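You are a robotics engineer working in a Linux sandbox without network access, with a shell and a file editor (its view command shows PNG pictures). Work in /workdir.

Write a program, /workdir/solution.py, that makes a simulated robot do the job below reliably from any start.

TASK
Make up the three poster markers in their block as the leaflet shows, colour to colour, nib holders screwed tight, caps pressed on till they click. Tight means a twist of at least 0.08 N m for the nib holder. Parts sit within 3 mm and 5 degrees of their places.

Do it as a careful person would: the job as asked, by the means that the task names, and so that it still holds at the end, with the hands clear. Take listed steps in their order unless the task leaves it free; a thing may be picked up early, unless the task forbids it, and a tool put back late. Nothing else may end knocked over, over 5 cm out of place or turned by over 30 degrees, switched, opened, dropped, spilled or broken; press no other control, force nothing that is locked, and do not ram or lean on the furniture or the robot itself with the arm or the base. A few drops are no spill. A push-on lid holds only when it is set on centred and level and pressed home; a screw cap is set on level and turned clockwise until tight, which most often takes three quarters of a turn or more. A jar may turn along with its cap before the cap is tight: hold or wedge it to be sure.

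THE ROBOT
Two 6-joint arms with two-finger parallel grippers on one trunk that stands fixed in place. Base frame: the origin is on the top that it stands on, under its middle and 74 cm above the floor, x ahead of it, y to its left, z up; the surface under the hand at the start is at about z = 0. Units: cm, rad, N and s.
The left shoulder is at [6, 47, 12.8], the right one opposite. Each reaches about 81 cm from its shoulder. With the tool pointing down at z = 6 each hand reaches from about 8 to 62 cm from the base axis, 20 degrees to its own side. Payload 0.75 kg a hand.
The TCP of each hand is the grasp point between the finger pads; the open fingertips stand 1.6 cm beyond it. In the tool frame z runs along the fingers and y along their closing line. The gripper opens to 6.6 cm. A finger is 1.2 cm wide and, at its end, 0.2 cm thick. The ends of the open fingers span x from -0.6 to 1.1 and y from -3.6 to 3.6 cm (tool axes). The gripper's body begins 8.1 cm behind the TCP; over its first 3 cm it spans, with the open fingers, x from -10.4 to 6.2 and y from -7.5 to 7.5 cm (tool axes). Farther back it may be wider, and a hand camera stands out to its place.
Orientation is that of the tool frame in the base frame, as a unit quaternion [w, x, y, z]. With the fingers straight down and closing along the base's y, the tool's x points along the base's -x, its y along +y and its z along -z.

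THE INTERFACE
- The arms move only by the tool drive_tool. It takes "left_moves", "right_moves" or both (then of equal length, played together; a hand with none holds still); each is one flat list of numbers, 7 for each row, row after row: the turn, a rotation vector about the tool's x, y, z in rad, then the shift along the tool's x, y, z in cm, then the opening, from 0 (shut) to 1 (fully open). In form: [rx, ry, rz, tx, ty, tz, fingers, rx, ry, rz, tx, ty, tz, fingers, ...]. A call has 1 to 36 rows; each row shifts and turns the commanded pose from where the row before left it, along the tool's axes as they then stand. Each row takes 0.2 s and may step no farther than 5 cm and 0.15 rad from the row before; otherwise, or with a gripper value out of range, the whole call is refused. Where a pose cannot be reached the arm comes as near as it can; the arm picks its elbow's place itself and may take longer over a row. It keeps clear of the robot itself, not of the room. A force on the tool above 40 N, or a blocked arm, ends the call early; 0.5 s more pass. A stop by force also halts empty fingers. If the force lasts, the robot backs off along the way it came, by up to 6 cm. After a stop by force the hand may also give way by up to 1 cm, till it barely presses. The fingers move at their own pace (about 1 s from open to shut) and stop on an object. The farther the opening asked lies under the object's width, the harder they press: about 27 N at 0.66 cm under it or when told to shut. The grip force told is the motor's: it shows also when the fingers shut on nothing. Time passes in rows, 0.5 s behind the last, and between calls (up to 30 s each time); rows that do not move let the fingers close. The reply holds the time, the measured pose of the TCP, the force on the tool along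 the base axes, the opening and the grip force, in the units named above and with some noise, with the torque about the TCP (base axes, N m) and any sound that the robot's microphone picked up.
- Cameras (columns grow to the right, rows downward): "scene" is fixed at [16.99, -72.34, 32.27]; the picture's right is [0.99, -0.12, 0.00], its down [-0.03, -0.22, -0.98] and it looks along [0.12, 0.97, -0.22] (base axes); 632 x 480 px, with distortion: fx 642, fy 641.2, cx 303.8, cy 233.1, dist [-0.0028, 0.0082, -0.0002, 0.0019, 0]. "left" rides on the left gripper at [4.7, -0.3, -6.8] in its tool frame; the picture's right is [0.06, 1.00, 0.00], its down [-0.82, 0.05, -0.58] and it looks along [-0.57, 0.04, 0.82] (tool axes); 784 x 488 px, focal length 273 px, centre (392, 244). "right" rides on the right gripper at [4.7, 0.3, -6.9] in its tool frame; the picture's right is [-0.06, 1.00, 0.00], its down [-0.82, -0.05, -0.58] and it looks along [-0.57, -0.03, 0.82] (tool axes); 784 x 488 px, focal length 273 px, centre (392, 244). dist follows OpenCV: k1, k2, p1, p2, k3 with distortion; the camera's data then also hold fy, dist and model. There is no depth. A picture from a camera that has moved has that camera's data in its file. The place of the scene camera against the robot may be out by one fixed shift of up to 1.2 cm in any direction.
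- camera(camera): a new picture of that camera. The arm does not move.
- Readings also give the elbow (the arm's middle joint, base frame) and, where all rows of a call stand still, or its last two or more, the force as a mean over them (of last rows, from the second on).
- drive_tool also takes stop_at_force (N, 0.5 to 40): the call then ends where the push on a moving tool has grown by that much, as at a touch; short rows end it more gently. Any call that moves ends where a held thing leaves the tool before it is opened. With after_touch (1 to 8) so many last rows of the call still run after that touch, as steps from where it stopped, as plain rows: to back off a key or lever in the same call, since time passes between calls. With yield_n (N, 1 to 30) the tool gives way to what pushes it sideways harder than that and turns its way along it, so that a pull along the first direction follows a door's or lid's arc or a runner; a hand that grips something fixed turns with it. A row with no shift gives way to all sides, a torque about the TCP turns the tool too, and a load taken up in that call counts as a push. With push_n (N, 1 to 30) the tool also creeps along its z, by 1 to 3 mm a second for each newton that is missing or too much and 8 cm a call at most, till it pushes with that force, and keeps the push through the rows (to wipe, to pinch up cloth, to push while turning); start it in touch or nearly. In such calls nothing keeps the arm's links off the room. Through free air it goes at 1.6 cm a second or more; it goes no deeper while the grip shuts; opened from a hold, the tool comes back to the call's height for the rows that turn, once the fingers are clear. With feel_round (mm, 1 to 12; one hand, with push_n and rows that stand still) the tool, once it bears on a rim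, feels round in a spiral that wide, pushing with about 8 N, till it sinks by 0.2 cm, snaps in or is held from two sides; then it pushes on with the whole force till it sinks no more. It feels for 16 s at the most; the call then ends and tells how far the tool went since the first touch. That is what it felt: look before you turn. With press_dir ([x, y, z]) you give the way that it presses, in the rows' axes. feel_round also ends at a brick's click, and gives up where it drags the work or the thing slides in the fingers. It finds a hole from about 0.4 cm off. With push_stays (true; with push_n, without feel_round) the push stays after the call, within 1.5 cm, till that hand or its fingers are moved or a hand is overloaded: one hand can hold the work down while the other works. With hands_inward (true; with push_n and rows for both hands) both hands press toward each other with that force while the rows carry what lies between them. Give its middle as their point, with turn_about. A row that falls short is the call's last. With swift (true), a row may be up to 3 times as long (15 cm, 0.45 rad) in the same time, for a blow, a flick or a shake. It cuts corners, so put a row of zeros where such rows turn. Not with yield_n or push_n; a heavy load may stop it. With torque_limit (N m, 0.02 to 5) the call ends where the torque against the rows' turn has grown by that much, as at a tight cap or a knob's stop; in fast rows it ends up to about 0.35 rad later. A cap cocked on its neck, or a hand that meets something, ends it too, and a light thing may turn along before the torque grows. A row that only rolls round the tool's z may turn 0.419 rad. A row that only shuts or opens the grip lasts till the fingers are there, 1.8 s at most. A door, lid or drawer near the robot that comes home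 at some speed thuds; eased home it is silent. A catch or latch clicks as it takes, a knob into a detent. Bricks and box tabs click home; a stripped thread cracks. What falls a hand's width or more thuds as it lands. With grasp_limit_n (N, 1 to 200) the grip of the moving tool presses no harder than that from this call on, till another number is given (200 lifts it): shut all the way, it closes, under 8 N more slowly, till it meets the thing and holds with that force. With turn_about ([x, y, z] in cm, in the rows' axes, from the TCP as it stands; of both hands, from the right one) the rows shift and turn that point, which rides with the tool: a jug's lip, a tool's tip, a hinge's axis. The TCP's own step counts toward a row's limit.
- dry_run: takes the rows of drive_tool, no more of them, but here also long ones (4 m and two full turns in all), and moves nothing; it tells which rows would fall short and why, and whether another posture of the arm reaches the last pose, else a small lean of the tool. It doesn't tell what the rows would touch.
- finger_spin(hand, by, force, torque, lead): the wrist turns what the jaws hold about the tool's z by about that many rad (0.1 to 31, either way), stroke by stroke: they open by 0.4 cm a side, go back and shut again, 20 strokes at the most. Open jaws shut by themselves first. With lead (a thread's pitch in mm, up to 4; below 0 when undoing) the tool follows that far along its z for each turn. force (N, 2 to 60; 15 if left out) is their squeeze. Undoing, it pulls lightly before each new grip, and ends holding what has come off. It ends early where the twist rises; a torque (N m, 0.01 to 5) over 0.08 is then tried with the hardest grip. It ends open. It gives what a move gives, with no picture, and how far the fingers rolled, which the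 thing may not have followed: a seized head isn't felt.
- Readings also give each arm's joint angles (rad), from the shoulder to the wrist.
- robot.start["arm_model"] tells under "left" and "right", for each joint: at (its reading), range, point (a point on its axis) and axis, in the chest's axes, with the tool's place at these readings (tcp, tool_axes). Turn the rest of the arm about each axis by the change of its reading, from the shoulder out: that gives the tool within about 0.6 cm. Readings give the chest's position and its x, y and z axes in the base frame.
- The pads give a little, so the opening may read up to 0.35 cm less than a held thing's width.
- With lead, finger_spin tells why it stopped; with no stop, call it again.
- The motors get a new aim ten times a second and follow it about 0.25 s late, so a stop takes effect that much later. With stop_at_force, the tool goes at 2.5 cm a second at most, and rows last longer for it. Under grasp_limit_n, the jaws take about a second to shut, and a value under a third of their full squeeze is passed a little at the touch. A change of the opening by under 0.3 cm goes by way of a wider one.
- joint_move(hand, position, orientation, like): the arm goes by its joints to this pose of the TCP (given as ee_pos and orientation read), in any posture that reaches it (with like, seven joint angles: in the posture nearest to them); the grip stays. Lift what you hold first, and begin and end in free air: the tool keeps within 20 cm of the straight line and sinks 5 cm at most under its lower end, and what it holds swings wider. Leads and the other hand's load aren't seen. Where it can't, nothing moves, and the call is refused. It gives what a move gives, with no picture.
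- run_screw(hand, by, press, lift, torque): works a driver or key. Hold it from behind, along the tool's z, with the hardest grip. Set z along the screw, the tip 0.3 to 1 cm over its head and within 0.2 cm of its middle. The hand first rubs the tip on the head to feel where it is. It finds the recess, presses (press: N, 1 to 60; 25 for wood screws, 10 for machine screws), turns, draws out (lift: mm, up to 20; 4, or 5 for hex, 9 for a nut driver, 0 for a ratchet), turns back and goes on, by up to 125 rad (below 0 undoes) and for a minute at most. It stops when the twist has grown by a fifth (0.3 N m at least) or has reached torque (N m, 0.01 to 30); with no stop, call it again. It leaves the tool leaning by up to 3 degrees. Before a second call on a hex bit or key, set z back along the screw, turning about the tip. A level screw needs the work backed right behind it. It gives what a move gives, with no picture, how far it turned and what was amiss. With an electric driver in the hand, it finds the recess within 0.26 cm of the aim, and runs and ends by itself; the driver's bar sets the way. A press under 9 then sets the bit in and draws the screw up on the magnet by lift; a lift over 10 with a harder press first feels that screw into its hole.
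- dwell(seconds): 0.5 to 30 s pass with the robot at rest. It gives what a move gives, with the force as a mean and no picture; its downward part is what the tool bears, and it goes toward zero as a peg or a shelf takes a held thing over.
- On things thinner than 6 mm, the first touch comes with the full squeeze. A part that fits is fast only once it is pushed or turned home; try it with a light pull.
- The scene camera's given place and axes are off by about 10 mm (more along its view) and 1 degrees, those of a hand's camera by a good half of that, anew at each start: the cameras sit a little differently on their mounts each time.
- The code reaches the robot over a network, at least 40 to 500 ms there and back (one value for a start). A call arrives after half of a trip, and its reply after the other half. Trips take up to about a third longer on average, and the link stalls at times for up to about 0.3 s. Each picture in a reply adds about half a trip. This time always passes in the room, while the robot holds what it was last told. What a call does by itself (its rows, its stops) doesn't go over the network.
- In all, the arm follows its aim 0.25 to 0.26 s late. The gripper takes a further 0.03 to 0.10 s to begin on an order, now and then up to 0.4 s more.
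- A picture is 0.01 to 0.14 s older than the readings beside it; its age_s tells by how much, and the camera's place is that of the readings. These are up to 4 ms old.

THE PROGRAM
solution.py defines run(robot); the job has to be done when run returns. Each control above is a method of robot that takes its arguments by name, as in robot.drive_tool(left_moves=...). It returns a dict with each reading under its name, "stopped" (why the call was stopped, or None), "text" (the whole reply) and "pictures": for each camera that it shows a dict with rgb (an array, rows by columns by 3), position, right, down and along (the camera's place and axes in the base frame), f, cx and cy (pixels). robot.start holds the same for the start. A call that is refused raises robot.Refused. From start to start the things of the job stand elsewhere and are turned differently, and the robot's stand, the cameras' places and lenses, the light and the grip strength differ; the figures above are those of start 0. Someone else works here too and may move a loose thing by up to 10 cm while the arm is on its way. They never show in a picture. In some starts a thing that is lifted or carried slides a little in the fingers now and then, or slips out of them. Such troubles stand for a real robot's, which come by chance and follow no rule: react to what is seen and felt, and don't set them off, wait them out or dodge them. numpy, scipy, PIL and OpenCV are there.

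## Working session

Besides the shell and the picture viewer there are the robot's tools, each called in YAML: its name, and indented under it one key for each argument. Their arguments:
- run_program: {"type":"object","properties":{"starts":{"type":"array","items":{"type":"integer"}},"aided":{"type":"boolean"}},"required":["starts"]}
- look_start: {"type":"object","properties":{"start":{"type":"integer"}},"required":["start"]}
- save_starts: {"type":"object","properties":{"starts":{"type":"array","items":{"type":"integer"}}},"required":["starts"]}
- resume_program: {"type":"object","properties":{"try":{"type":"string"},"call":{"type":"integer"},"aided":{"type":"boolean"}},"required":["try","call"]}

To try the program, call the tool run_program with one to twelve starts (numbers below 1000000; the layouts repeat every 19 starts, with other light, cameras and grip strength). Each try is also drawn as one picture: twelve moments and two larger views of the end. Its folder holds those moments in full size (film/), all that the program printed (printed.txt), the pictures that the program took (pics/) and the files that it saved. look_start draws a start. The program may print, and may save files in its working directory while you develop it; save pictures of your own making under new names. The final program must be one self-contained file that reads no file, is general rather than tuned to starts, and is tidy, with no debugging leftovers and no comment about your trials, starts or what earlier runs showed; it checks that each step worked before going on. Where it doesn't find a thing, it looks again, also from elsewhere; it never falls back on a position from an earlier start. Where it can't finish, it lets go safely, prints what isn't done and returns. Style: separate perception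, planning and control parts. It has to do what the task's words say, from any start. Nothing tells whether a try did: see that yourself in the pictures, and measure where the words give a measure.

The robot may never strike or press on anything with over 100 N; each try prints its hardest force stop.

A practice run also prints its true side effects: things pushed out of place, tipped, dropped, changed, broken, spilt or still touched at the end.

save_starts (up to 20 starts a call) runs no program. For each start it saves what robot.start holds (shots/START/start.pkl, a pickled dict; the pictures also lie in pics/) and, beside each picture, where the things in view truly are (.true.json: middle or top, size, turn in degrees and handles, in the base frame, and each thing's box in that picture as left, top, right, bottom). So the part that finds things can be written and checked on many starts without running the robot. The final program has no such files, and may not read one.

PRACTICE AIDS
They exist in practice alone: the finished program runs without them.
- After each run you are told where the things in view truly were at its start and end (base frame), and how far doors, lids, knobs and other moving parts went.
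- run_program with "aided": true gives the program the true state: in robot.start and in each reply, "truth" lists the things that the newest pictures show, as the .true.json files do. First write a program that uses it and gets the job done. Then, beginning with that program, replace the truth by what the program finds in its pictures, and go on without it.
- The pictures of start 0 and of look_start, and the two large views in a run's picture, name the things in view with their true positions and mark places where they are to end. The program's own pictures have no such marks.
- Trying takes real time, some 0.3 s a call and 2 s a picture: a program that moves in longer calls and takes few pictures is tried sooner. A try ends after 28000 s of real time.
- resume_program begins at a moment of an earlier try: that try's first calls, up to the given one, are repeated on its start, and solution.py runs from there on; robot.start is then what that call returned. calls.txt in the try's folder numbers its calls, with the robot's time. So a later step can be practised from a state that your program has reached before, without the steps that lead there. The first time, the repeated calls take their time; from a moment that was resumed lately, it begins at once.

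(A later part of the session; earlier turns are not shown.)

```bash
cd /workdir && cat src/i_job.py exp/harness.py exp/x2.py; cat src/c_shapes.py
```

```text
# ======================================================================
# Control: the job, step by step as in the leaflet
# ======================================================================

class Job(Hands):
    def plan(self, part):
        """The grips that take a part to its place, by way of the table if need be."""
        scene, rule = self.scene, RULES[part.kind]
        room = scene.room(part)
        in_holder = part.kind == "cartridge" and part.upright
        start = Rest(part.kind, part.frame, room, HOLDER_SIZE[2] + 0.7 if in_holder else 2.5)
        place = scene.socket(part.colour) @ pose((rule.foot - SOCKET_FLOOR) * Z)
        goal = Rest(part.kind, place, room, rule.mouth - rule.foot + 1.0, final=True)
        moves = plan_moves(start, goal, grips_for(self.arms, part.kind), lambda: stopovers(part.kind, room, self.chains))[1]
        if moves is None:
            raise Setback(f"no grip takes the {part} to its place")
        return moves, start.rise

    def bring(self, part):
        while not part.placed:
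            moves, rise = self.plan(part)
            (pick, put), arm = moves[0], moves[0][0].grip.arm
            self.pick(part, pick, rise)
            if len(moves) > 1:
                self.put_down(arm, put)
            else:
                getattr(self, "set_" + part.kind.split()[0])(arm, put)
                part.placed = True

    def order(self, kind):
        """The parts of one step, those for the farther sockets first."""
        parts = [part for part in self.scene.parts.values() if part.kind == kind and not part.placed]
        side = np.mean([part.middle[1] for part in parts] or [0])
        shoulder = self.chains[int(side < 0)].shoulder
        return sorted(parts, key=lambda part: -norm(self.scene.socket(part.colour)[:3, 3] - shoulder))

    def sight_block(self, arm, view):
        scene = self.scene
        hidden = view.hidden.copy()
        for part in scene.parts.values():
            frame = arm.tool @ arm.grasp if part is arm.held else part.frame
            if part is arm.held or part.placed:
                hidden |= view.cover(part.shape.hulls(), frame)
        fit = fit_block(view, scene.block, hidden, scene.empty_slots(), (20, 14, 9, 6, 4, 2, 2))
        if fit:
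            scene.move_block(fit.pose)
        return fit

    def set_barrel(self, arm, stance):
        part, scene = arm.held, self.scene
        square = level_pose(0, 0, heading(scene.block[:3, :3].T @ stance.part[:3, 0]), BLOCK_SIZE[2] - SOCKET_FLOOR)

        def over(height):
            return shifted(scene.socket(part.colour) @ square, height * Z) @ inv(arm.grasp)

        self.travel(arm, shifted(backed(over(1.5), 4.5), -1.5 * Z))
        for height in (1.0, 0.5):
            view = self.look(arm)
            self.sight_held(arm, view)
            self.sight_block(arm, view)
            self.slide(arm, over(height), within=0.1 if height < 1 else None)
        self.slide(arm, over(-0.8), step=0.3, learn=False)
        if (arm.tool[2, 3] - over(0)[2, 3]) > -0.4:
            self.feel(arm, 6, 4)
        self.slide(arm, over(SOCKET_FLOOR - BLOCK_SIZE[2] - 0.2), step=0.5, learn=False)
        self.release(arm, stance.opening)

    def feel(self, arm, push, spiral):
        down = [float(v) for v in arm.tool[:3, :3].T @ -Z]
        arm.send([arm.aim] * 4, push_n=push, feel_round=spiral, press_dir=down)
        arm.aim = arm.reading.copy()
        self.check_hold(arm)


import pickle, time, os, copy, traceback
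np.set_printoptions(precision=2, suppress=True, linewidth=220)
CFG=eval(open('/workdir/cfg.txt').read())
class Recorder:
    def __init__(self,robot,base=0):
        self.robot=robot; self.start=robot.start; self.Refused=robot.Refused; self.log=[]; self.base=base; self.t=0; self.truth=None
    @property
    def n(self): return self.base+len(self.log)
    def __getattr__(self,name):
        def call(**kw):
            r=getattr(self.robot,name)(**kw)
            s=dict(r); s['pictures']={k:{a:b for a,b in p.items() if a!='rgb'} for k,p in r.get('pictures',{}).items()}
            self.log.append((name,kw,s)); self.t=r.get('time_s',self.t)
            if name=='camera': self.truth=r.get('truth')
            else:
                b=brief(r)
                if b: say('   <<',name,{k:v for k,v in kw.items() if 'moves' not in k and k!='press_dir'},b)
            return r
        return call
def brief(r): return ' | '.join(l for l in r['text'].split('\n') if l.strip() and not l.startswith(('left_','right_','chest','truth','time_s','left joints','right joints','stops so far')))[:420]
TXT=open('log.txt','w'); REC=None; VIEWS=[]
def say(*a): print('[%d %.0fs]'%(REC.n,REC.t),*a,file=TXT,flush=True)
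def draw(v,items,name,s=1.5):
    im=cv2.resize(np.clip(v.image[:,:,::-1]*1.25,0,255).astype(np.uint8),None,fx=s,fy=s,interpolation=cv2.INTER_CUBIC)
    for P in items:
        for p in v.project(P):
            q=(p+.5)*s-.5
            if np.abs(q).max()<1e4: cv2.circle(im,(int(round(q[0])),int(round(q[1]))),1,(0,255,255),-1)
    cv2.imwrite(name+'.jpg',im)
def logged(name):
    f=globals()[name]
    def g(view,*a,**k):
        r=f(view,*a,**k)
        if hasattr(view,'tag'):
            if r is None: say(' ',name,'None'); draw(view,view.drawn,'f%03d'%view.tag)
            else:
                say(' ',name,r.x[:3],r.x[3:]/DEG,'share %.2f n %d'%(r.share,r.count),'sig',r.sigma[:3])
                view.drawn+=[apply(r.pose,m.points) for m in r.matches[:1]]; draw(view,view.drawn,'f%03d'%view.tag)
        return r
    globals()[name]=g
for _n in ('fit_loose','fit_held','fit_marker','fit_block'): logged(_n)
_look,_slide=Hands.look,Hands.slide
def look(self,arm):
    v=_look(self,arm); v.tag=REC.n; v.drawn=[]; v.truth=REC.truth
    VIEWS.append(dict(n=REC.n,side=arm.side,camera=v.camera,tool=arm.tool,width=arm.width,balance=arm.balance,tint=arm.table_tint,held=arm.held and (arm.held.kind,arm.held.colour),grasp=arm.grasp,block=self.scene.block,parts={k:(p.frame,p.placed) for k,p in self.scene.parts.items()},tools=[a.tool for a in self.arms]))
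    return v
def slide(self,arm,goal,*a,**k):
    try: _slide(self,arm,goal,*a,**k)
    finally: say('  slide',arm.side[0],goal[:3,3],'err',arm.tool[:3,3]-goal[:3,3],(rotvec(arm.tool@inv(goal))/DEG).round(1),'F',arm.force,'w',arm.width)
Hands.look,Hands.slide=look,slide
_plan=Job.plan
def plan(self,part):
    t=time.process_time(); moves,rise=_plan(self,part)
    say('PLAN',part,part.middle,' > '.join('%s%d%s/%.1f'%(a.grip.arm.side[0],a.grip.tilt,'f'*a.grip.flipped,a.grip.height)+('' if b.part[2,2]>.5 else '_') for a,b in moves),'%.0fs'%(time.process_time()-t)); return moves,rise
Job.plan=plan
def snapshot(job,**extra):
    def arm(a): return {k:v for k,v in a.__dict__.items() if k not in('robot','chain','held')}|dict(held=a.held and (a.held.kind,a.held.colour))
    S=job.scene
    d=dict(start={k:v for k,v in job.robot.start.items()},arms=[arm(a) for a in job.arms],scene={k:v for k,v in S.__dict__.items() if k!='parts'},
           parts={k:{a:b for a,b in p.__dict__.items() if a!='shape'} for k,p in S.parts.items()},extra=extra)
    pickle.dump(d,open('state_%d.pkl'%REC.n,'wb')); say('SNAP')
def begin(robot):
    global REC
    if not CFG.get('resume'):
        REC=Recorder(robot); return Job(REC)
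    run,n=CFG['resume']; d=pickle.load(open('/workdir/runs/%s/state_%d.pkl'%(run,n),'rb'))
    REC=Recorder(robot,n); REC.start=d['start']; job=Job(REC); job.scene.__dict__.update(d['scene']); job.extra=d['extra']
    for k,p in d['parts'].items(): job.scene.parts[k]=Part(*k,p['frame']); job.scene.parts[k].__dict__.update(p)
    for a,s in zip(job.arms,d['arms']): a.__dict__.update(s); a.held=a.held and job.scene.parts[a.held]
    return job
def finish():
    pickle.dump(dict(start=REC.start,log=REC.log,views=VIEWS,base=REC.base),open('rec.pkl','wb'))
def run(robot):
    job=begin(robot)
    try: experiment(job)
    except Exception: say(traceback.format_exc()[-700:]); print('EXC')
    finally: finish()
def sight_marker(job,arm,view,colour):
    S=job.scene; hid=view.hidden|view.cover(arm.held.shape.hulls(),arm.tool@arm.grasp)
    stack=S.marker(colour)
    f=fit_marker(view,S,colour,hid,S.room(arm.held,stack[0]))
    if f.share>.4:
        D=f.pose@inv(stack[0].frame)
        for p in stack: p.frame=D@p.frame
    return f
def set_cartridge(job,arm,stance):
    part,S=arm.held,job.scene; barrel=S.marker(part.colour)[0]
    def over(h): return pose(apply(barrel.frame,(10.2+h)*Z),stance.part)@inv(arm.grasp)
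    def rel(): return apply(inv(barrel.frame),(arm.tool@arm.grasp)[:3,3])-10.2*Z
    job.travel(arm,over(1.2)@pose((-1.5,0,-1.0)))
    v=job.look(arm); job.sight_held(arm,v); job.sight_block(arm,v); sight_marker(job,arm,v,part.colour)
    for k in range(3):
        job.slide(arm,over(.9))
        v=job.look(arm); job.sight_held(arm,v); sight_marker(job,arm,v,part.colour)
        job.slide(arm,over(.3),within=.08); say('rel',rel())
        job.slide(arm,over(-.6),step=.3,learn=False); say('rel',rel())
        v=job.look(arm); fit_held(v,part,arm.tool,arm.grasp)
        if rel()[2]<-.35: break
        job.feel(arm,3,4); say('rel',rel())
        v=job.look(arm); fit_held(v,part,arm.tool,arm.grasp)
        if rel()[2]<-.35: break
    else: raise Setback('not in')
    job.slide(arm,over(stance.part[2,3]-11.0),step=1,learn=False); say('rel',rel())
    job.release(arm,stance.opening); part.frame=barrel.frame@pose(.4*Z)
    v=job.look(arm); say([t for t in v.truth if t['name']=='ink cartridge' and norm(t['centre'][:2]-part.middle[:2])<2])
Job.set_cartridge=set_cartridge
def experiment(job):
    for part in job.order('cartridge'):
        job.bring(part); snapshot(job)
    for a in job.arms: job.park(a)
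    snapshot(job)


# ======================================================================
# Perception: the shapes of the parts and of the fingers
# ======================================================================

BLOCK_SIZE = np.array([20.0, 8.0, 3.4])
SOCKET_PITCH, SOCKET_WIDTH, SOCKET_FLOOR = 6.2, 2.34, 0.8
HOLDER_SIZE = np.array([14.0, 6.0, 4.0])
HOLDER_PITCH, HOLDER_FLOOR = 4.5, 0.6
TAG_Y, TAG_SIZE = -2.71, (2.81, 1.41)
LEAFLET_LEAN, LEAFLET_LENGTH = 29 * DEG, 31.0
FULL_OPENING = 6.6


def box_corners(low, high):
    return np.array([[x, y, z] for x in (low[0], high[0]) for y in (low[1], high[1])
                     for z in (low[2], high[2])], float)


def tag_centre(slot):
    return np.array([slot * SOCKET_PITCH, TAG_Y, BLOCK_SIZE[2] + 0.04])


def block_outline(empty=(-1, 0, 1)):
    outline = Outline().rectangle(BLOCK_SIZE[2] * Z, BLOCK_SIZE[:2], "white", 20, 0.6, 0.04)
    for slot in (-1, 0, 1):
        outline.rectangle(tag_centre(slot), TAG_SIZE, "tint", 7)
        if slot in empty:
            outline.rectangle(np.array([slot * SOCKET_PITCH, 0, BLOCK_SIZE[2]]), (SOCKET_WIDTH,) * 2, "dark")
    return outline


def finger_outline(width):
    """The three straight edges that each finger shows to its camera, in the tool frame."""
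    outline = Outline()
    for side in (-1, 1):
        def at(x, y, z):
            return np.array([x, side * (width / 2 + y), z])
        outline.line(at(-0.096, -0.014, 1.6), at(-1.935, 0.509, -3.507), -side * Y, "dark", 24, trim=0.04)
        outline.line(at(-0.096, -0.014, 1.6), at(0.906, -0.014, 1.604), -side * Y, "dark", 6, trim=0.2)
        outline.line(at(0.906, 0.165, 1.604), at(1.573, 1.63, -1.694), X, "dark", 20, trim=0.05)
    return outline


def finger_hulls(width):
    """Convex pieces that together cover the fingers, in the tool frame."""
    tip = [[-0.1, 0, 1.6], [0.9, 0, 1.6], [0.9, 0.2, 1.6], [-0.1, 0.2, 1.6], [1.6, 0.3, -1.7], [1.6, 1.65, -1.7],
           [-1.95, 0.5, -3.5], [-1.95, 2.2, -3.5]]
    bow = [[1.6, 0.3, -1.7], [1.6, 1.65, -1.7], [-1.95, 0.5, -3.5], [-2.3, 0.6, -5.2], [-2.3, 2.6, -5.2],
           [2.0, 0.5, -3.2], [2.0, 2.3, -3.2], [2.7, 0.6, -4.3], [2.7, 2.4, -4.3], [2.7, 0.7, -5.4], [2.7, 2.6, -5.4]]
    return [(np.array(piece) + width / 2 * Y) * [1, side, 1] for piece in (tip, bow) for side in (-1, 1)]


class Turned:
    """A solid of revolution: (radius, height, material of the face that follows) from the bottom up.

    Its patches are bits of its surface: place, normal, area and whether it is white there.
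    """

    def __init__(self, profile):
        self.profile = profile
        self.r, self.z = np.array([p[:2] for p in profile], float).T
        self.height, self.radius = self.z.max(), self.r.max()
        wide = self.z[self.r == self.radius].max()
        self.pieces = [(0, wide, 0, self.radius), (wide, self.height, 0, self.r[self.r < self.radius].max())]
        patches = []
        for (r0, z0, material), (r1, z1, _) in zip(profile, profile[1:]):
            length = np.hypot(r1 - r0, z1 - z0)
            count = int(np.ceil(length / 0.8))
            for share in (np.arange(count) + 0.5) / count if material else ():
                r, z = r0 + share * (r1 - r0), z0 + share * (z1 - z0)
                for turn in np.arange(12) * np.pi / 6:
                    out = np.array([np.cos(turn), np.sin(turn), 0])
                    normal = ((z1 - z0) * out - (r1 - r0) * Z) / length
                    patches.append([*(r * out + z * Z), *normal, r * length / count * np.pi / 6, material == "white"])
        self.patches = np.array(patches)

    def hulls(self):
        ring = np.linspace(0, 2 * np.pi, 16, endpoint=False)
        rings = [np.c_[r * np.cos(ring), r * np.sin(ring), np.full(16, z)] for r, z in zip(self.r, self.z)]
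        return [np.vstack(pair) for pair in zip(rings, rings[1:])]

    def in_sight(self, points, eye):
        probes = points[:, None] + unit(eye - points)[:, None] * np.geomspace(0.12, 9, 22)[None, :, None]
        limit = np.interp(probes[..., 2], self.z + 1e-6 * np.arange(len(self.z)), self.r, left=-1, right=-1)
        return ~(np.hypot(probes[..., 0], probes[..., 1]) < limit - 0.02).any(1)

    def outline(self, eye, colour):
        """The edges that an eye at this place in the solid's frame can see."""
        outline = Outline()
        ring = np.linspace(0, 2 * np.pi, 28, endpoint=False) + heading(eye)
        radial = np.c_[np.cos(ring), np.sin(ring), 0 * ring]
        slopes = unit(np.c_[np.diff(self.r), np.diff(self.z)])
        materials = [colour if p[2] == "colour" else p[2] for p in self.profile[:-1]]

        def facing(face, points):
            normals = slopes[face, 1] * radial - slopes[face, 0] * Z
            return np.sum(normals * unit(eye - points), 1)

        def add(points, tangents, outward, material, keep):
            keep = keep & self.in_sight(points, eye)
            if material:
                outline.add(points[keep], tangents[keep], outward[keep], material)

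        for k in range(1, len(self.r) - 1):
            points, tangents = self.r[k] * radial + self.z[k] * Z, np.cross(Z, radial)
            below, above = facing(k - 1, points), facing(k, points)
            up, down = (s * (slopes[j, 0] * radial + slopes[j, 1] * Z) for s, j in ((1, k - 1), (-1, k)))
            if slopes[k - 1, 0] * slopes[k, 1] - slopes[k - 1, 1] * slopes[k, 0] > 0:
                add(points, tangents, up, materials[k - 1], (below > 0.1) & (above < 0))
                add(points, tangents, down, materials[k], (above > 0.1) & (below < 0))
            if materials[k - 1] != materials[k] and colour in materials[k - 1:k + 1]:
                add(points, tangents, up if materials[k - 1] == colour else down, colour, (below > 0.1) & (above > 0.1))
        for k, (dr, dz) in enumerate(slopes):
            length = np.hypot(self.r[k + 1] - self.r[k], self.z[k + 1] - self.z[k])
            cosine = (dz * self.r[k] + dr * (eye[2] - self.z[k])) / max(dz * np.hypot(*eye[:2]), 1e-9)
            if length < 0.25 or abs(cosine) > 0.98:
                continue
            count = int(np.clip(length / 0.25, 2, 24))
            share = (np.arange(count)[:, None] + 0.5) / count
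            for turn in heading(eye) + np.arccos(cosine) * np.array([-1, 1]):
                out = np.array([np.cos(turn), np.sin(turn), 0])
                along = np.tile(dr * out + dz * Z, (count, 1))
                add(self.r[k] * out + self.z[k] * Z + share * length * along, along,
                    np.tile(dz * out - dr * Z, (count, 1)), materials[k], np.ones(count, bool))
        return outline


class Barrel:
    """A square tube with rounded edges and a threaded neck on top."""

    def __init__(self, half, rounding, shoulder, neck):
        self.half, self.rounding, self.shoulder, self.neck = half, rounding, shoulder, neck
        self.height, self.radius = neck.height, half
        self.pieces = [(0, shoulder, half, 0), (shoulder, neck.height, 0, neck.radius)]
        sides = [[*(half * out + across * np.cross(Z, out) + z * Z), *out, 0.75, 0] for out in (X, Y, -X, -Y)
                 for across in (-0.7, 0, 0.7) for z in np.arange(0.5, shoulder, 1.0)]
        foot = [[x, y, 0, 0, 0, -1, 1.0, 0] for x in (-0.5, 0.5) for y in (-0.5, 0.5)]
        self.patches = np.vstack([sides, foot, neck.patches])

    def in_sight(self, points, eye):
        body = solid(pose(self.shoulder / 2 * Z), (self.half, self.half, self.shoulder / 2))
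        return ~Room([body]).hides(points, eye, -0.05)

    def hulls(self):
        return [box_corners((-self.half, -self.half, 0), (self.half, self.half, self.shoulder))] + self.neck.hulls()

    def outline(self, eye, colour):
        outline, middle = Outline(), self.shoulder / 2 * Z
        core = np.array([self.half, self.half, self.shoulder / 2]) - self.rounding
        for k in range(3):
            along, u, v = np.roll(np.eye(3), -k, 0)
            for a, b in ((-1, -1), (-1, 1), (1, -1), (1, 1)):
                point = middle + (a * u + b * v) * core
                normal = unit(np.cross(along, eye - point))
                normal *= np.sign(normal @ (a * u + b * v))
                if a * (normal @ u) >= 0 and b * (normal @ v) >= 0:
                    point = point + self.rounding * normal
                    outline.line(point - along * core, point + along * core, normal, colour,
                                 26 if k == 2 else 7, trim=0.02 if k == 2 else 0.05)
        return outline.include(self.neck.outline(eye, colour).without(lambda points: ~self.in_sight(points, eye)), np.eye(4))


BARREL = Barrel(1.1, 0.15, 9.25, Turned([(0.9, 9.25, "white"), (0.9, 10.2, "white"), (0.78, 10.2, None), (0, 10.2, None)]))
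CARTRIDGE = Turned([(0, 0, "colour"), (0.65, 0, "colour"), (0.65, 10.1, "white"), (0.65, 11.3, "white"), (0.5, 11.5, "white"),
                    (0, 11.5, None)])
NIB_HOLDER = Turned([(0, 0, "colour"), (1.2, 0, "colour"), (1.2, 3.1, "colour"), (0.8, 3.1, "white"), (0.8, 3.7, "white"),
                     (0.55, 4.2, "white"), (0.38, 4.2, "colour"), (0.38, 4.9, "colour"), (0.2, 5.3, "colour"), (0, 5.3, None)])
CAP = Turned([(0, 0, "colour"), (1.125, 0, "colour"), (1.125, 2.95, "colour"), (1.0, 3.2, "colour"), (0, 3.2, None)])
SHAPES = {"barrel": BARREL, "cartridge": CARTRIDGE, "nib holder": NIB_HOLDER, "cap": CAP}


def part_solids(shape, frame):
    return [solid(frame @ pose((low + high) / 2 * Z), (half, half, (high - low) / 2), rounding)
            for low, high, half, rounding in shape.pieces]
```

```bash
cd /workdir && cat src/b_vision.py src/d_finding.py
```

```text
# ======================================================================
# Perception: pictures, colours and the fitting of outlines to edges
# ======================================================================

COLOURS = ("red", "green", "blue")
GAMMA = 2.2
FRINGE = 0.25


def ramp(x, low, high):
    return np.clip((x - low) / (high - low), 0, 1)


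class View:
    """One picture with its camera's pose (columns: right, down, along)."""

    def __init__(self, picture, camera, balance=(1.0, 1.0, 1.0), table_tint=(0.0, 0.0)):
        self.image = picture["rgb"].astype(np.float32) * np.float32(balance)
        self.table_tint = table_tint
        self.height, self.width = self.image.shape[:2]
        self.focal = np.array([picture["f"], picture.get("fy", picture["f"])], float)
        self.centre = np.array([picture["cx"], picture["cy"]], float) - 0.5
        self.camera = camera
        self.hidden = np.zeros((self.height, self.width), bool)
        self.maps = {}

    def pixels(self, local):
        return self.focal * local[..., :2] / np.maximum(local[..., 2:], 0.3) + self.centre

    def project(self, points):
        return self.pixels(apply(inv(self.camera), points))

    def rays(self, uv):
        xy = (np.asarray(uv, float) - self.centre) / self.focal
        return unit(np.concatenate([xy, np.ones_like(xy[..., :1])], -1)) @ self.camera[:3, :3].T

    def on_level(self, uv, z):
        rays, eye = self.rays(uv), self.camera[:3, 3]
        return eye + rays * (z - eye[2]) / np.minimum(rays[..., 2:], -1e-3)

    def inside(self, uv, border=2):
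        return ((uv[..., 0] > border) & (uv[..., 0] < self.width - 1 - border)
                & (uv[..., 1] > border) & (uv[..., 1] < self.height - 1 - border))

    def lookup(self, layer, uv):
        uv = np.rint(uv).astype(int)
        return layer[np.clip(uv[..., 1], 0, self.height - 1), np.clip(uv[..., 0], 0, self.width - 1)]

    def cover(self, hulls, frame, margin=3):
        """The pixels behind convex pieces that are given in some frame."""
        mask = np.zeros((self.height, self.width), np.uint8)
        local = inv(self.camera) @ frame
        for hull in hulls:
            seen = apply(local, hull)
            if seen[:, 2].max() > 0.5:
                corners = cv2.convexHull(np.int32(np.clip(self.pixels(seen), -9000, 9000)))
                cv2.fillConvexPoly(mask, corners, 1)
                cv2.polylines(mask, [corners], True, 1, 2 * margin + 1)
        return mask > 0

    def blobs(self, mask, smallest):
        """The pixels of each connected region, as arrays of (column, row)."""
        count, labels, stats, _ = cv2.connectedComponentsWithStats(mask.astype(np.uint8))
        found = []
        for k in range(1, count):
            x, y, w, h, area = stats[k]
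            if area >= smallest:
                found.append(np.argwhere(labels[y:y + h, x:x + w] == k)[:, ::-1] + [x, y])
        return found

    def levels(self):
        if "levels" not in self.maps:
            self.maps["levels"] = np.log(cv2.GaussianBlur(self.image, (0, 0), 0.7) + 8)
        return self.maps["levels"]

    def shows(self, points):
        """The pixels of points, and which of the points are in the picture and not behind the fingers."""
        local = apply(inv(self.camera), points)
        uv = self.pixels(local)
        return uv, self.inside(uv) & (local[..., 2] > 2) & ~self.lookup(self.hidden, uv)

    def layer(self, name):
        """How much each pixel looks like the named material, from 0 to 1."""
        if name not in self.maps:
            r, g, b = cv2.split(self.levels())
            if name == "red":
                value = ramp(r - g - 0.5 * np.abs(g - b), 0.2, 0.5)
            elif name == "green":
                value = ramp(0.8 * (g - r) + 0.6 * (g - b), 0.1, 0.38) * ramp(g - b, 0.05, 0.25)
            elif name == "blue":
                value = ramp(b - g, 0.03, 0.22)
            elif name == "tint":
                value = np.max([self.layer(colour) for colour in COLOURS], 0)
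            elif name == "white":
                spread = np.maximum(np.maximum(r, g), b) - np.minimum(np.minimum(r, g), b)
                value = ramp(spread, 0.34, 0.16) * ramp(g, 3.85, 4.2)
            elif name == "table":
                value = ramp(np.hypot((r - g - self.table_tint[0]) / 0.1, (g - b - self.table_tint[1]) / 0.13), 1.6, 0.8)
                value *= ramp(g, 3.3, 3.7)
            else:
                value = g / 0.5 if name == "light" else -g / 0.5
            self.maps[name] = value.astype(np.float32)
        return self.maps[name]

    def edges(self, uv, normals, material, reach):
        """Seeks along each outward normal for where the material ends.

        Returns the distances in pixels and a weight for each, 0 where there is no edge.
        """
        steps = np.arange(-reach - 3.5, reach + 3.6, 0.5)
        line = uv[:, None] + steps[None, :, None] * normals[:, None]
        along = normals[:, None, ::-1] * [1.0, -1.0]

        def sample(layer):
            grids = [(line + k * along).astype(np.float32) for k in (-1.2, 0, 1.2)]
            return sum(cv2.remap(layer, g, None, cv2.INTER_LINEAR, borderMode=cv2.BORDER_REPLICATE)
                       for g in grids) / 3

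        share, colour = sample(self.layer(material)), sample(self.image)
        drop = (share[:, :-8] + share[:, 1:-7] - share[:, 7:-1] - share[:, 8:]) / 2
        change = np.linalg.norm(colour[:, 2:-6] - colour[:, 6:-2], axis=2)
        middle = steps[4:-4]
        score = np.minimum(drop, 1) * np.sqrt(change) * np.exp(-0.5 * (middle / (reach + 0.5)) ** 2)
        score[:, :3] = score[:, -3:] = -1
        rows, best = np.arange(len(uv)), score.argmax(1)
        window = colour[rows[:, None], np.clip(best[:, None] + np.arange(-2, 11), 0, len(steps) - 1)]
        contrast = window[:, 1:4].mean(1) - window[:, -4:-1].mean(1)
        light = (window / 100) ** GAMMA
        level = np.einsum("nkc,nc->nk", light, unit(light[:, 1:4].mean(1) - light[:, -4:-1].mean(1)))
        slope = level[:, :-2] - level[:, 2:]
        slope = np.maximum(slope - 0.4 * slope.max(1, keepdims=True), 0) + 1e-9
        offset = middle[best] + slope @ np.arange(-2.5, 2.6, 0.5) / slope.sum(1) + FRINGE * (material in COLOURS)
        found = uv + offset[:, None] * normals
        weight = ramp(drop[rows, best], 0.2, 0.5) * ramp(np.linalg.norm(contrast, axis=1), 8, 30)
        return offset, weight * self.inside(found, 3) * self.inside(uv, 3)


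class Outline:
    """Points on the edges of a model, with the material on their inner side."""

    def __init__(self):
        self.parts = []

    def add(self, points, tangents, outward, material, weight=1.0):
        points = np.atleast_2d(points)
        if len(points):
            self.parts.append((points, np.broadcast_to(tangents, points.shape),
                               np.broadcast_to(outward, points.shape), material, weight))
        return self

    def line(self, a, b, outward, material, count=8, weight=1.0, trim=0.1):
        a, b = np.asarray(a, float), np.asarray(b, float)
        share = np.linspace(trim, 1 - trim, count)[:, None]
        return self.add(a + share * (b - a), unit(b - a), outward, material, weight)

    def without(self, hidden):
        """The outline less the points for which hidden(points) holds."""
        outline = Outline()
        if self.parts:
            ends = np.cumsum([len(part[0]) for part in self.parts])
            shown = np.split(~hidden(np.vstack([part[0] for part in self.parts])), ends[:-1])
            for (points, tangents, outward, material, weight), keep in zip(self.parts, shown):
                outline.add(points[keep], tangents[keep], outward[keep], material, weight)
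        return outline

    def include(self, other, frame):
        """Adds another outline, whose frame is given in this one's."""
        for points, tangents, outward, material, weight in other.parts:
            self.add(apply(frame, points), tangents @ frame[:3, :3].T, outward @ frame[:3, :3].T, material, weight)
        return self

    def rectangle(self, centre, size, material, count=6, weight=1.0, trim=0.15):
        for u, v, a, b in ((X, Y, size[0], size[1]), (Y, X, size[1], size[0])):
            for side in (-1, 1):
                mid = centre + side * u * a / 2
                self.line(mid - v * b / 2, mid + v * b / 2, side * u, material,
                          max(3, round(count * b / max(size))), weight, trim)
        return self


class Matches:
    """The edges found in one view for the outline of one model."""

    def __init__(self, view, outline, local, reach, hidden=None):
        points, normals, targets, weights = [], [], [], []
        by_material = {}
        for part in outline.parts:
            by_material.setdefault(part[3], []).append(part)
        for material, parts in by_material.items():
            p, tangent, outward = (np.vstack([part[k] for part in parts]) for k in range(3))
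            w = np.concatenate([np.full(len(part[0]), part[4]) for part in parts])
            seen = apply(local, p)
            uv = view.pixels(seen)
            n = unit(view.pixels(apply(local, p + 0.01 * tangent)) - uv)[:, ::-1] * [1, -1]
            n *= np.sign(np.sum(n * (view.pixels(apply(local, p + 0.01 * outward)) - uv), 1))[:, None]
            keep = view.inside(uv, 4) & (seen[:, 2] > 1.5)
            if hidden is not None:
                keep &= ~view.lookup(hidden, uv)
            if not keep.any():
                continue
            offset, weight = view.edges(uv[keep], n[keep], material, reach)
            points.append(p[keep])
            normals.append(n[keep])
            targets.append(uv[keep] + offset[:, None] * n[keep])
            weights.append(weight * w[keep])
        self.view = view
        self.points = np.vstack(points + [np.zeros((0, 3))])
        self.normals = np.vstack(normals + [np.zeros((0, 2))])
        self.targets = np.vstack(targets + [np.zeros((0, 2))])
        self.weights = np.concatenate(weights + [np.zeros(0)])

    def errors(self, local):
        return np.sum((self.view.pixels(apply(local, self.points)) - self.targets) * self.normals, 1)

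    def trust(self, local, scale):
        return self.weights / (1 + (self.errors(local) / scale) ** 2) ** 2

    def support(self, local):
        """The share of the outline that lies on edges, and how many points that is."""
        good = float(np.sum(np.minimum(self.weights * 2, 1) * (np.abs(self.errors(local)) < 1.2)))
        return good / max(len(self.points), 1), good


class Fit:
    """Moves a model till its outline lies on the edges in one or more views.

    sights holds (view, hidden pixels or None); place(x) gives the model's pose in the views'
    frame; shape(eye, k) gives its outline for view k; spread is how far x may stray from zero.
    """

    def __init__(self, sights, place, shape, spread, reaches=(8, 5, 3, 2), x=None):
        spread = np.asarray(spread, float)
        eyes = [inv(view.camera) for view, _ in sights]
        x = np.zeros(len(spread)) if x is None else np.array(x, float)

        def match(reach):
            locals_ = [eye @ place(x) for eye in eyes]
            return [Matches(view, shape(inv(local)[:3, 3], k), local, reach, hidden)
                    for k, ((view, hidden), local) in enumerate(zip(sights, locals_))]

        def residuals(y):
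            at = place(y)
            return np.concatenate([w * m.errors(eye @ at) for w, m, eye in zip(weights, matches, eyes)] + [y / spread])

        for reach in reaches:
            matches = match(reach)
            for scale in (reach, reach / 2.5):
                weights = [np.sqrt(m.trust(eye @ place(x), scale)) / max(reach / 3, 0.6) for m, eye in zip(matches, eyes)]
                x, self.info = gauss_newton(residuals, x, 2)
        self.x, self.pose, self.matches = x, place(x), matches
        self.sigma = np.sqrt(np.diag(np.linalg.inv(self.info)))
        self.count = sum(m.support(eye @ self.pose)[1] for m, eye in zip(matches, eyes))
        self.share = self.count / max(sum(len(m.points) for m in matches), 1)


# ======================================================================
# Perception: finding the fingers, the block and the parts in pictures
# ======================================================================

def level_pose(x, y, yaw=0.0, z=0.0):
    return pose((x, y, z), rot(yaw * Z))


def lying_pose(shape, middle, yaw):
    axis = np.array([np.cos(yaw), np.sin(yaw), 0])
    return pose(np.r_[middle[:2], shape.radius] - shape.height / 2 * axis, np.c_[-Z, np.cross(axis, -Z), axis])


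def settled(seen, resting):
    """The pose seen, with the height and the slope of a pose that rests on its support."""
    yaw = heading(seen[:3, 2]) - heading(resting[:3, 2]) if abs(resting[2, 2]) < 0.5 else swing(resting[:3, 0], seen[:3, 0], Z)
    return pose(np.r_[seen[:2, 3], resting[2, 3]], rot(yaw * Z) @ resting[:3, :3])


def fit_mount(pictures, given, near=None):
    """The camera's true pose on the tool, from (picture, finger opening) pairs."""
    sights = [(View(picture, np.eye(4)), None) for picture, _ in pictures]
    outlines = [finger_outline(width) for _, width in pictures]

    def attempt(x, reaches):
        return Fit(sights, lambda y: inv(given @ twist(y)), lambda eye, k: outlines[k],
                   [0.5, 0.5, 1.2, 0.012, 0.012, 0.012], reaches, x)

    best = None if near is None else attempt(untwist(inv(given) @ near), (4, 2))
    for shift in [(0, 0, 0)] + [(a, b, c) for c in (0, -1.2, 1.2) for a in (0, -0.6, 0.6) for b in (0.6, -0.6, 0)]:
        if best is not None and best.share > 0.88:
            break
        fit = attempt(np.r_[shift, 0, 0, 0], (24, 16, 10, 6, 3, 2))
        best = fit if best is None or fit.share > best.share else best
    return inv(best.pose), best.share


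def fit_block(view, guess, hidden, empty=(-1, 0, 1), reaches=(9, 6, 4, 2, 2)):
    """The block's pose with all six freedoms, or None if too little of it shows."""
    outline = block_outline(empty)
    fit = Fit([(view, hidden)], lambda x: guess @ twist(x), lambda eye, k: outline,
              [3, 3, 3, 0.15, 0.15, 0.15], reaches)
    upright = angle(fit.pose[:3, 2], Z) < 12 * DEG and abs(fit.pose[2, 3]) < 4.5
    return fit if upright and fit.count > 40 and fit.share > 0.65 else None


def find_tags(view, hidden):
    """Coloured patches of about a tag's size that lie on white."""
    tags = []
    for colour in COLOURS:
        for blob in view.blobs((view.layer(colour) > 0.5) & ~hidden, 14):
            centre = blob.mean(0)
            size = cv2.minAreaRect(np.float32(view.on_level(blob, BLOCK_SIZE[2])[:, :2]))[1]
            rim = cv2.convexHull(np.int32(blob))[:, 0] - centre
            rim = centre + rim + 3.5 * unit(rim)
            if 1.5 < max(size) < 4.4 and 0.6 < min(size) < 2.4 and view.lookup(view.layer("white"), rim).mean() > 0.45:
                tags.append((colour, centre))
    return tags


def find_block(view, hidden, empty=(-1, 0, 1), cover=None):
    """Searches the whole picture for the block; cover(pose) gives the pixels that its markers hide."""
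    tags, eye, best = find_tags(view, hidden), view.camera[:3, 3], None
    for i, (colour_a, a) in enumerate(tags):
        for colour_b, b in tags[:i]:
            pa, pb = view.on_level(a, BLOCK_SIZE[2]), view.on_level(b, BLOCK_SIZE[2])
            for slot_a, slot_b in ((-1, 0), (0, 1), (0, -1), (1, 0), (-1, 1), (1, -1)):
                scale = SOCKET_PITCH * abs(slot_b - slot_a) / max(norm(pb - pa), 1e-6)
                if colour_a == colour_b or not 0.78 < scale < 1.28:
                    continue
                rotation = rot(Z * heading((pb - pa) * (slot_b - slot_a)))
                guess = pose(eye + scale * (pa - eye) - rotation @ tag_centre(slot_a), rotation)
                fit = fit_block(view, guess, hidden | cover(guess) if cover else hidden, empty)
                if fit and (best is None or fit.count > best.count):
                    best = fit
                if best and best.share > 0.85 and best.count > 120:
                    return best
    return best


def read_tags(view, block, hidden):
    """The colour of each tag that shows, by slot."""
    seen = {}
    for slot in (-1, 0, 1):
        uv = view.project(apply(block, tag_centre(slot) + np.outer(np.linspace(-0.9, 0.9, 7), X)))
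        uv = uv[view.inside(uv) & ~view.lookup(hidden, uv)]
        for colour in COLOURS:
            if len(uv) >= 4 and view.lookup(view.layer(colour), uv).mean() > 0.7:
                seen[slot] = colour
    return seen
```

```bash
cd /workdir && cat src/e_scene.py; cat dev.py; cat last.sh; ls runs | tail -30; cat runs/018*/log.txt | cut -c1-250
```

```text
# ======================================================================
# Perception: what stands where
# ======================================================================

class Part:
    """One piece of a marker; its frame has its origin at the foot and z along its axis."""

    def __init__(self, kind, colour, frame):
        self.kind, self.colour, self.frame, self.shape = kind, colour, frame, SHAPES[kind]
        self.placed, self.lost, self.score = False, False, 0.0

    def __str__(self):
        return f"{self.colour} {self.kind}"

    @property
    def middle(self):
        return apply(self.frame, self.shape.height / 2 * Z)

    @property
    def upright(self):
        return bool(self.frame[2, 2] > 0.5)

    def solids(self):
        return part_solids(self.shape, self.frame)

    def outline(self, view, room):
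        """The edges that a view can show of the part, in the part's frame."""
        eye = view.camera[:3, 3]
        return self.shape.outline(apply(inv(self.frame), eye), self.colour).without(
            lambda points: room.hides(apply(self.frame, points), eye))


class Scene:
    """The block, the parts and the other things on the table."""

    def __init__(self, fixed):
        self.fixed, self.clutter = fixed, []
        self.block, self.holder = None, None
        self.slots, self.parts = {}, {}

    def room(self, *without, block=True):
        solids = self.fixed + self.clutter
        if self.block is not None and block:
            solids = solids + [solid(self.block @ pose(BLOCK_SIZE[2] / 2 * Z), BLOCK_SIZE / 2)]
        if self.holder is not None:
            solids = solids + [solid(self.holder @ pose(HOLDER_SIZE[2] / 2 * Z), HOLDER_SIZE / 2)]
        return Room(solids + [s for part in self.parts.values() if part not in without for s in part.solids()])

    def marker(self, colour):
        """The parts of one colour that are in their places, from the barrel up."""
        return [part for kind in SHAPES for part in [self.parts.get((kind, colour))] if part and part.placed]

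    def empty_slots(self):
        return [slot for colour, slot in self.slots.items() if not self.marker(colour)]

    def socket(self, colour):
        return self.block @ pose((self.slots[colour] * SOCKET_PITCH, 0, SOCKET_FLOOR))

    def move_block(self, block):
        for part in self.parts.values():
            if part.placed:
                part.frame = block @ inv(self.block) @ part.frame
        self.block = block


def fit_loose(view, part, room, reaches=(14, 10, 6, 4, 2), stray=(0.8, 0.8, 0.2)):
    """Fits a part that rests on the table or in the holder."""
    frame, middle, outline = part.frame, part.middle, part.outline(view, room)
    lean = 0.025 if part.kind == "cartridge" and part.upright else 0.008
    return Fit([(view, view.hidden)], lambda x: shifted(turned(frame, x[3:], middle), x[:3]), lambda eye, k: outline,
               [*stray, lean, lean, 0.15], reaches)


def fit_held(view, part, tool, grasp, reaches=(14, 10, 6, 4, 2)):
    """Fits a part between the fingers; grasp is its last known pose in the tool frame."""
    return Fit([(view, view.hidden)], lambda x: tool @ twist(x) @ grasp, lambda eye, k: part.shape.outline(eye, part.colour),
               [0.3, 0.05, 0.3, 0.04, 0.1, 0.04], reaches)


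def fit_marker(view, scene, colour, hidden, room, reaches=(12, 8, 5, 3, 2)):
    """Fits the barrel of a marker, which may lean in its socket."""
    barrel = scene.marker(colour)[0]
    outline, top = barrel.outline(view, room), pose(barrel.shape.height * Z)
    return Fit([(view, hidden)], lambda x: barrel.frame @ top @ twist(x) @ inv(top), lambda eye, k: outline,
               [0.5, 0.5, 0.3, 0.025, 0.025, 0.04], reaches)


def table_tint(views):
    """The colour of the table, as one camera shows it."""
    grid = np.stack(np.meshgrid(np.arange(10, 42.0), np.arange(-30, 40.0), [0.0]), -1).reshape(-1, 3)
    levels = np.vstack([view.lookup(view.levels(), uv[shown]) for view in views for uv, shown in [view.shows(grid)]])
    return np.median(-np.diff(levels, axis=1), 0)


def leaning_board(cells):
    """The solid for a leaflet that stands on these cells of the table, facing the robot."""
    ys = np.unique(cells[:, 1])
    front = np.array([[cells[cells[:, 1] == y, 0].min(), y] for y in ys])
    slopes = [(b[0] - a[0]) / (b[1] - a[1]) for a, b in zip(front, front[12:])]
    frame = level_pose(0, 0, -np.arctan(np.median(slopes)) if slopes else 0.0)
    x, y = (front @ frame[:2, :2]).T
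    along = y[np.abs(x - np.median(x)) < 1.5]
    foot = frame @ pose((np.median(x) - 0.7, (along.min() + along.max()) / 2, 0), rot(LEAFLET_LEAN * Y))
    return solid(foot @ pose((7, 0, LEAFLET_LENGTH / 2)), (7, np.ptp(along) / 2 + 1, LEAFLET_LENGTH / 2))


def find_clutter(views, known):
    """Solids for the bulky things that are not in the known room: all that no view sees the table through."""
    step = 0.5
    grid = np.stack(np.meshgrid(np.arange(0, 68, step), np.arange(-56, 56, step), np.arange(9.0), indexing="ij"), -1)
    seen, free = np.zeros((2, *grid.shape[:3]), bool)
    for view in views:
        uv, shown = view.shows(grid)
        shown &= np.linalg.norm(grid - view.camera[:3, 3], axis=-1) < 65
        seen |= shown
        free |= shown & (view.lookup(cv2.erode(view.layer("table"), np.ones((3, 3))), uv) > 0.5)
    heights, cells = np.cumprod(~free, 2).sum(2) * seen[..., 0], grid[:, :, 0]
    apart = known.distances(cells.reshape(-1, 3) + Z).min(0).reshape(heights.shape) > 2.0
    bulky = cv2.morphologyEx(np.uint8(apart & (heights > 4)), cv2.MORPH_OPEN, cv2.getStructuringElement(cv2.MORPH_ELLIPSE, (7, 7)))
    count, labels = cv2.connectedComponents(bulky)
    solids = []
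    for k in range(1, count):
        mine = cells[labels == k][:, :2]
        if mine[:, 0].max() > 62 and mine[:, 0].min() > 30:
            solids.append(leaning_board(mine))
        else:
            (x, y), size, turn = cv2.minAreaRect(np.float32(mine))
            height = min(np.percentile(heights[labels == k], 25) - 0.5, 8)
            solids.append(solid(level_pose(x, y, turn * DEG), (size[0] / 2 + 0.5, size[1] / 2 + 0.5, height)))
    return solids


def paint(view, part, room):
    """How well the picture's colours fit a part, from 0 to 1, and how much of the part is in sight."""
    eye = view.camera[:3, 3]
    local, patches = apply(inv(part.frame), eye), part.shape.patches
    facing = np.sum(patches[:, 3:6] * unit(local - patches[:, :3]), 1)
    patches, area = patches[facing > 0.1], (facing ** 2 * patches[:, 6])[facing > 0.1]
    area = area * part.shape.in_sight(patches[:, :3], local)
    points, white = apply(part.frame, patches[:, :3]), patches[:, 7] > 0
    uv, shown = view.shows(points)
    weight = area * shown * ~room.hides(points, eye)
    tinted = weight[~white] @ view.lookup(view.layer(part.colour), uv[~white]) / max(weight[~white].sum(), 1e-6)
    whitened = (weight[white] @ view.lookup(view.layer("white"), uv[white]) + 0.035) / (weight[white].sum() + 0.15)
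    fits = tinted * (0.3 + 0.7 * ramp(whitened, 0.1, 0.75)) if part.kind != "cap" else tinted
    return float(fits), float(weight.sum() / max(area.sum(), 1e-6))


def guesses(view, blob, kind, colour, floors):
    """Ways in which a part of this kind could make a patch of colour."""
    shape = SHAPES[kind]
    tinted = shape.patches[shape.patches[:, 7] == 0]
    middle = np.average(tinted[:, 2], weights=tinted[:, 6])
    blob = blob[::max(len(blob) // 150, 1)]
    frames = []
    for floor in floors:
        spots = view.on_level(blob, floor + shape.radius)[:, :2]
        main = heading(np.linalg.eigh(np.cov(spots.T))[1][:, 1])
        for yaw in main + np.arange(0, 2 * np.pi, np.pi if shape.height > 8 else np.pi / 4):
            centre = spots.mean(0) + (shape.height / 2 - middle) * np.array([np.cos(yaw), np.sin(yaw)])
            frames.append(shifted(lying_pose(shape, centre, yaw), floor * Z))
        if kind != "cartridge":
            spot = view.on_level(blob, floor + middle).mean(0)
            frames += [level_pose(*spot[:2], yaw, floor) for yaw in ((0, 0.5, 1.0) if kind == "barrel" else (0,))]
    if kind == "cartridge":
        outward = view.on_level(blob, 0) - view.camera[:3, 3]
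        top = blob[np.argsort(np.linalg.norm(outward, axis=1))[-max(len(blob) // 8, 1):]].mean(0)
        frames += [level_pose(*view.on_level(uv, z)[:2], 0, HOLDER_FLOOR) for uv, z in ((top, 10.0), (blob.mean(0), 7.5))]
    return [Part(kind, colour, frame) for frame in frames]


def sightings(view, wanted, room, floors=(0.0,)):
    """Everything in one view that may be a wanted (kind, colour), as (score, part, how exact)."""
    def around(part):
        in_holder = part.kind == "cartridge" and part.upright
        return room.plus([solid(pose(part.frame[:3, 3] * [1, 1, 0]), (2, 2, HOLDER_SIZE[2]))]) if in_holder else room

    def looks(part, blob):
        fits, share = paint(view, part, around(part))
        covered = view.lookup(view.cover(part.shape.hulls(), part.frame, 1), blob).mean()
        return fits * covered * ramp(share, 0.2, 0.5) * (1.0 if part.upright != (part.kind == "barrel") else 0.8)

    found, eye = [], view.camera[:3, 3]
    for colour in {colour for _, colour in wanted}:
        for blob in view.blobs((view.layer(colour) > 0.5) & ~view.hidden, 40):
            spot = view.on_level(blob.mean(0), 4.5)
            if norm(spot - eye) > 55 or room.hides(view.on_level(blob[::len(blob) // 20], 7.0), eye).all():
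                continue
            ranked = []
            for kind in [kind for kind, c in wanted if c == colour]:
                options = [(looks(part, blob), part) for part in guesses(view, blob, kind, colour, floors)
                           if -2 < part.middle[0] < 62 and abs(part.middle[1]) < 56]
                for upright in (True, False):
                    ranked += sorted((o for o in options if o[1].upright == upright), key=lambda o: -o[0])[:2 - upright]
            for score, part in sorted(ranked, key=lambda o: -o[0])[:4]:
                if score > 0.15:
                    fit = fit_loose(view, part, around(part), (6, 4, 2), (1.2, 1.2, 0.03))
                    part.frame = fit.pose
                    score = fit.share * looks(part, blob) * ramp(fit.count, 5, 20)
                    if score > 0.2:
                        found.append((score, part, 1 / norm(part.middle - eye) ** 2))
    return found


def alike(a, b):
    return ((a.kind, a.colour) == (b.kind, b.colour) and norm(a.middle - b.middle) < 1.8
            and a.frame[:3, 2] @ b.frame[:3, 2] > 0.9)


def find_parts(views, wanted, room, floors=(0.0,)):
    """The wanted parts that the views agree on, each with its score."""
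    seen = [sightings(view, wanted, room, floors) for view in views]
    ranked = []
    for _, part, _ in (s for some in seen for s in some):
        groups = [[s for s in some if alike(s[1], part)] for some in seen]
        scores, parts, exact = zip(*[max(group, key=lambda s: s[0]) for group in groups if group])
        weights = np.array(scores) ** 2 * exact
        best = parts[int(np.argmax(weights))]
        shift = np.average([p.middle for p in parts], 0, weights) - best.middle
        merged = Part(best.kind, best.colour, shifted(best.frame, shift))
        merged.score = float(np.sum(np.array(scores) ** 2))
        ranked.append(merged)
    found = {}
    for part in sorted(ranked, key=lambda part: -part.score):
        if (part.kind, part.colour) not in found and all(
                Room(other.solids()).distances(part.middle[None]).min() > 0.3 for other in found.values()):
            found[part.kind, part.colour] = part
    return found


def holder_pose(cartridges):
    """The holder's pose from the three cartridges that stand in it in a row."""
    spots = np.array([part.middle[:2] for part in cartridges])
    return level_pose(*spots.mean(0), heading(np.linalg.svd(spots - spots.mean(0))[2][0]))


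def white_balance(views, block):
    """Gains that make the top of the block grey, as one camera shows it."""
    points = apply(block, [[x, 2.6, BLOCK_SIZE[2]] for x in np.arange(-9, 9.1)])
    whites = np.vstack([view.lookup(view.image, uv[shown & (view.lookup(view.layer("white"), uv) > 0.5)])
                        for view in views for uv, shown in [view.shows(points)]])
    return np.median(whites[:, 1:2] / whites, 0) if len(whites) > 10 else np.ones(3)
import glob,sys,json,pickle
_src=''.join(open(f).read() for f in sorted(glob.glob('/workdir/src/[a-z]_*.py')))
exec(compile(_src,'all.py','exec'))
np.set_printoptions(precision=3, suppress=True, linewidth=200)
def loadpic(p):
    p=p[:-4] if p.endswith('.png') else p
    d=json.load(open(p+'.json')); d={k:(np.array(v) if isinstance(v,list) else v) for k,v in d.items()}
    d['rgb']=cv2.imread(p+'.png')[:,:,::-1].copy(); return d
def campose(d):
    R=np.stack([d['right'],d['down'],d['along']],1); u,_,v=np.linalg.svd(R); return pose(d['position'],u@v)
def qpose(rep,side):
    q=rep[side+'_orientation']; return pose(rep[side+'_ee_pos'],Rotation.from_quat([q[1],q[2],q[3],q[0]]).as_matrix())
def loadrun(run):
    L=pickle.load(open(run+'/log.pkl','rb')); fs=[f for f in sorted(glob.glob(run+'/pics/*.png')) if '/000_' not in f]
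    pics=[e for e in L['log'] if e['kind']=='pic']
    for e,f in zip(pics,fs): e['file']=f
    return L['start'],pics,L['log']
from tools import zoom
def viewof(e,run=None):
    v=View(loadpic(e['file']),e['camera']); v.hidden=v.cover(finger_hulls(e['width']),e['tool']); return v
def overlay(view,items,box=None,s=4,gain=1.5,pad=25):
    """items: list of (outline, pose)"""
    pts=[view.project(apply(T,np.vstack([p[0] for p in o.parts]))) for o,T in items if o.parts]
    allp=np.vstack(pts)
    if box is None:
        lo=np.maximum(allp.min(0)-pad,0).astype(int); hi=np.minimum(allp.max(0)+pad,[view.width,view.height]).astype(int); box=(*lo,*hi)
    x0,y0,x1,y1=box
    im=np.clip(view.image[:,:,::-1]*gain,0,255).astype(np.uint8)
    z=zoom(im,x0,y0,x1,y1,s)
    for p in allp:
        q=(p-[x0,y0]+.5)*s-.5
        if np.abs(q).max()<1e4: cv2.circle(z,(int(round(q[0])),int(round(q[1]))),1,(0,255,255),-1)
    return z
def sheet(ims,out,cols=3):
    H=max(i.shape[0] for i in ims);W=max(i.shape[1] for i in ims)
    ims=[cv2.copyMakeBorder(i,0,H-i.shape[0],0,W-i.shape[1],0) for i in ims]
    while len(ims)%cols: ims.append(np.zeros_like(ims[0]))
    cv2.imwrite(out,np.vstack([np.hstack(ims[i:i+cols]) for i in range(0,len(ims),cols)]))
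def eye_in(T,view): return apply(inv(T),view.camera[:3,3])
def truth_of(n):
    out=[]
    for f in glob.glob('/workdir/shots/%d/pics/*.true.json'%n):
        for t in json.load(open(f))['things']:
            if 'centre' in t and not any(o['name']==t['name'] and o['centre']==t['centre'] for o in out): out.append(t)
    return out
def survey_dir(layout): return glob.glob('/workdir/runs/01[456]*start%d'%(38+layout))[0]
def all_truth(layout):
    out=truth_of(layout)
    D=pickle.load(open(survey_dir(layout)+'/rec.pkl','rb'))
    names={t['name'] for t in out}
    for r in [D['start']]+[e[2] for e in D['log']]:
        for t in r.get('truth') or []:
            if 'centre' in t and not any(o['name']==t['name'] and norm(np.subtract(o['centre'],t['centre']))<.5 for o in out): out.append(t)
    return out
TRUE={'marker barrel':'barrel','ink cartridge':'cartridge','nib holder':'nib holder','marker cap':'cap'}
def true_frame(t):
    k=TRUE[t['name']]
    if t['tilt']>45: return lying_pose(SHAPES[k],t['centre'],(t['yaw']+90)*DEG)
    return level_pose(*t['centre'][:2],t['yaw']*DEG,t['centre'][2]-SHAPES[k].height/2)
#!/bin/bash
# last.sh [from line] : tail of the newest run's log
R=$(ls -d /workdir/runs/* | tail -1); echo $R; sed -n "${1:-19},\$p" $R/log.txt | sed 's/play \[[^]]*\]//; s/  */ /g' | grep -v '^true' | cut -c1-${2:-200}
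006_start7
007_start26
008_start26
009_start26
010_start26
011_start26
012_start26
013_start26
014_start38
014_start39
015_start40
015_start41
015_start42
015_start43
015_start44
015_start45
015_start46
015_start47
015_start48
016_start49
016_start50
016_start51
016_start52
016_start53
016_start54
016_start55
016_start56
017_start57
017_start60
018_start60
[109 0s] PLAN red cartridge [ 40.6  -15.66   6.35] r35/9.0 2s
[111 195s]   fit_loose [-0.17  0.47 -0.26] [-0.55  0.08  1.02] share 0.80 n 41 sig [0.04 0.16 0.05]
[112 197s]   slide r [ 39.94 -16.62  12.17] err [ 0.16 -0.   -0.15] [ 0.   0.1 -0.2] F [-1.2 -0.4 -1.2] w 3.51
[113 198s]   slide r [ 40.31 -15.44  10.35] err [ 0.02 -0.11 -0.01] [-0.1  0.2 -0.1] F [-3.2 -2.4 -1.3] w 3.51
[115 202s]   slide r [ 40.32 -15.42  15.11] err [-0.07  0.02 -0.54] [-0.2  0.4  0.3] F [-0.1 -0.5 -1.9] w 1.13
[116 202s]   fit_held [-0.05 -0.   -0.15] [ 0.05 -2.53  0.01] share 0.62 n 43 sig [0.04 0.02 0.05]
[116 202s] Traceback (most recent call last):
  File "solution.py", line 1795, in run
    try: experiment(job)
         ~~~~~~~~~~^^^^^
  File "solution.py", line 1829, in experiment
    job.bring(part); snapshot(job)
    ~~~~~~~~~^^^^^^
  File "solution.py", line 1673, in bring
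    getattr(self, "set_" + part.kind.split()[0])(arm, put)
    ~~~~~~~~~~~~~~~~~~~~~~~~~~~~~~~~~~~~~~~~~~~~^^^^^^^^^^
  File "solution.py", line 1810, in set_cartridge
    job.travel(arm,over(1.2)@pose((-1.5,0,-1.0)))
    ~~~~~~~~~~^^^^^^^^^^^^^^^^^^^^^^^^^^^^^^^^^^^
  File "solution.py", line 1513, in travel
    raise Setback(f"the {arm.side} arm has no free way")
<run_path>.Setback: the right arm has no free way
```

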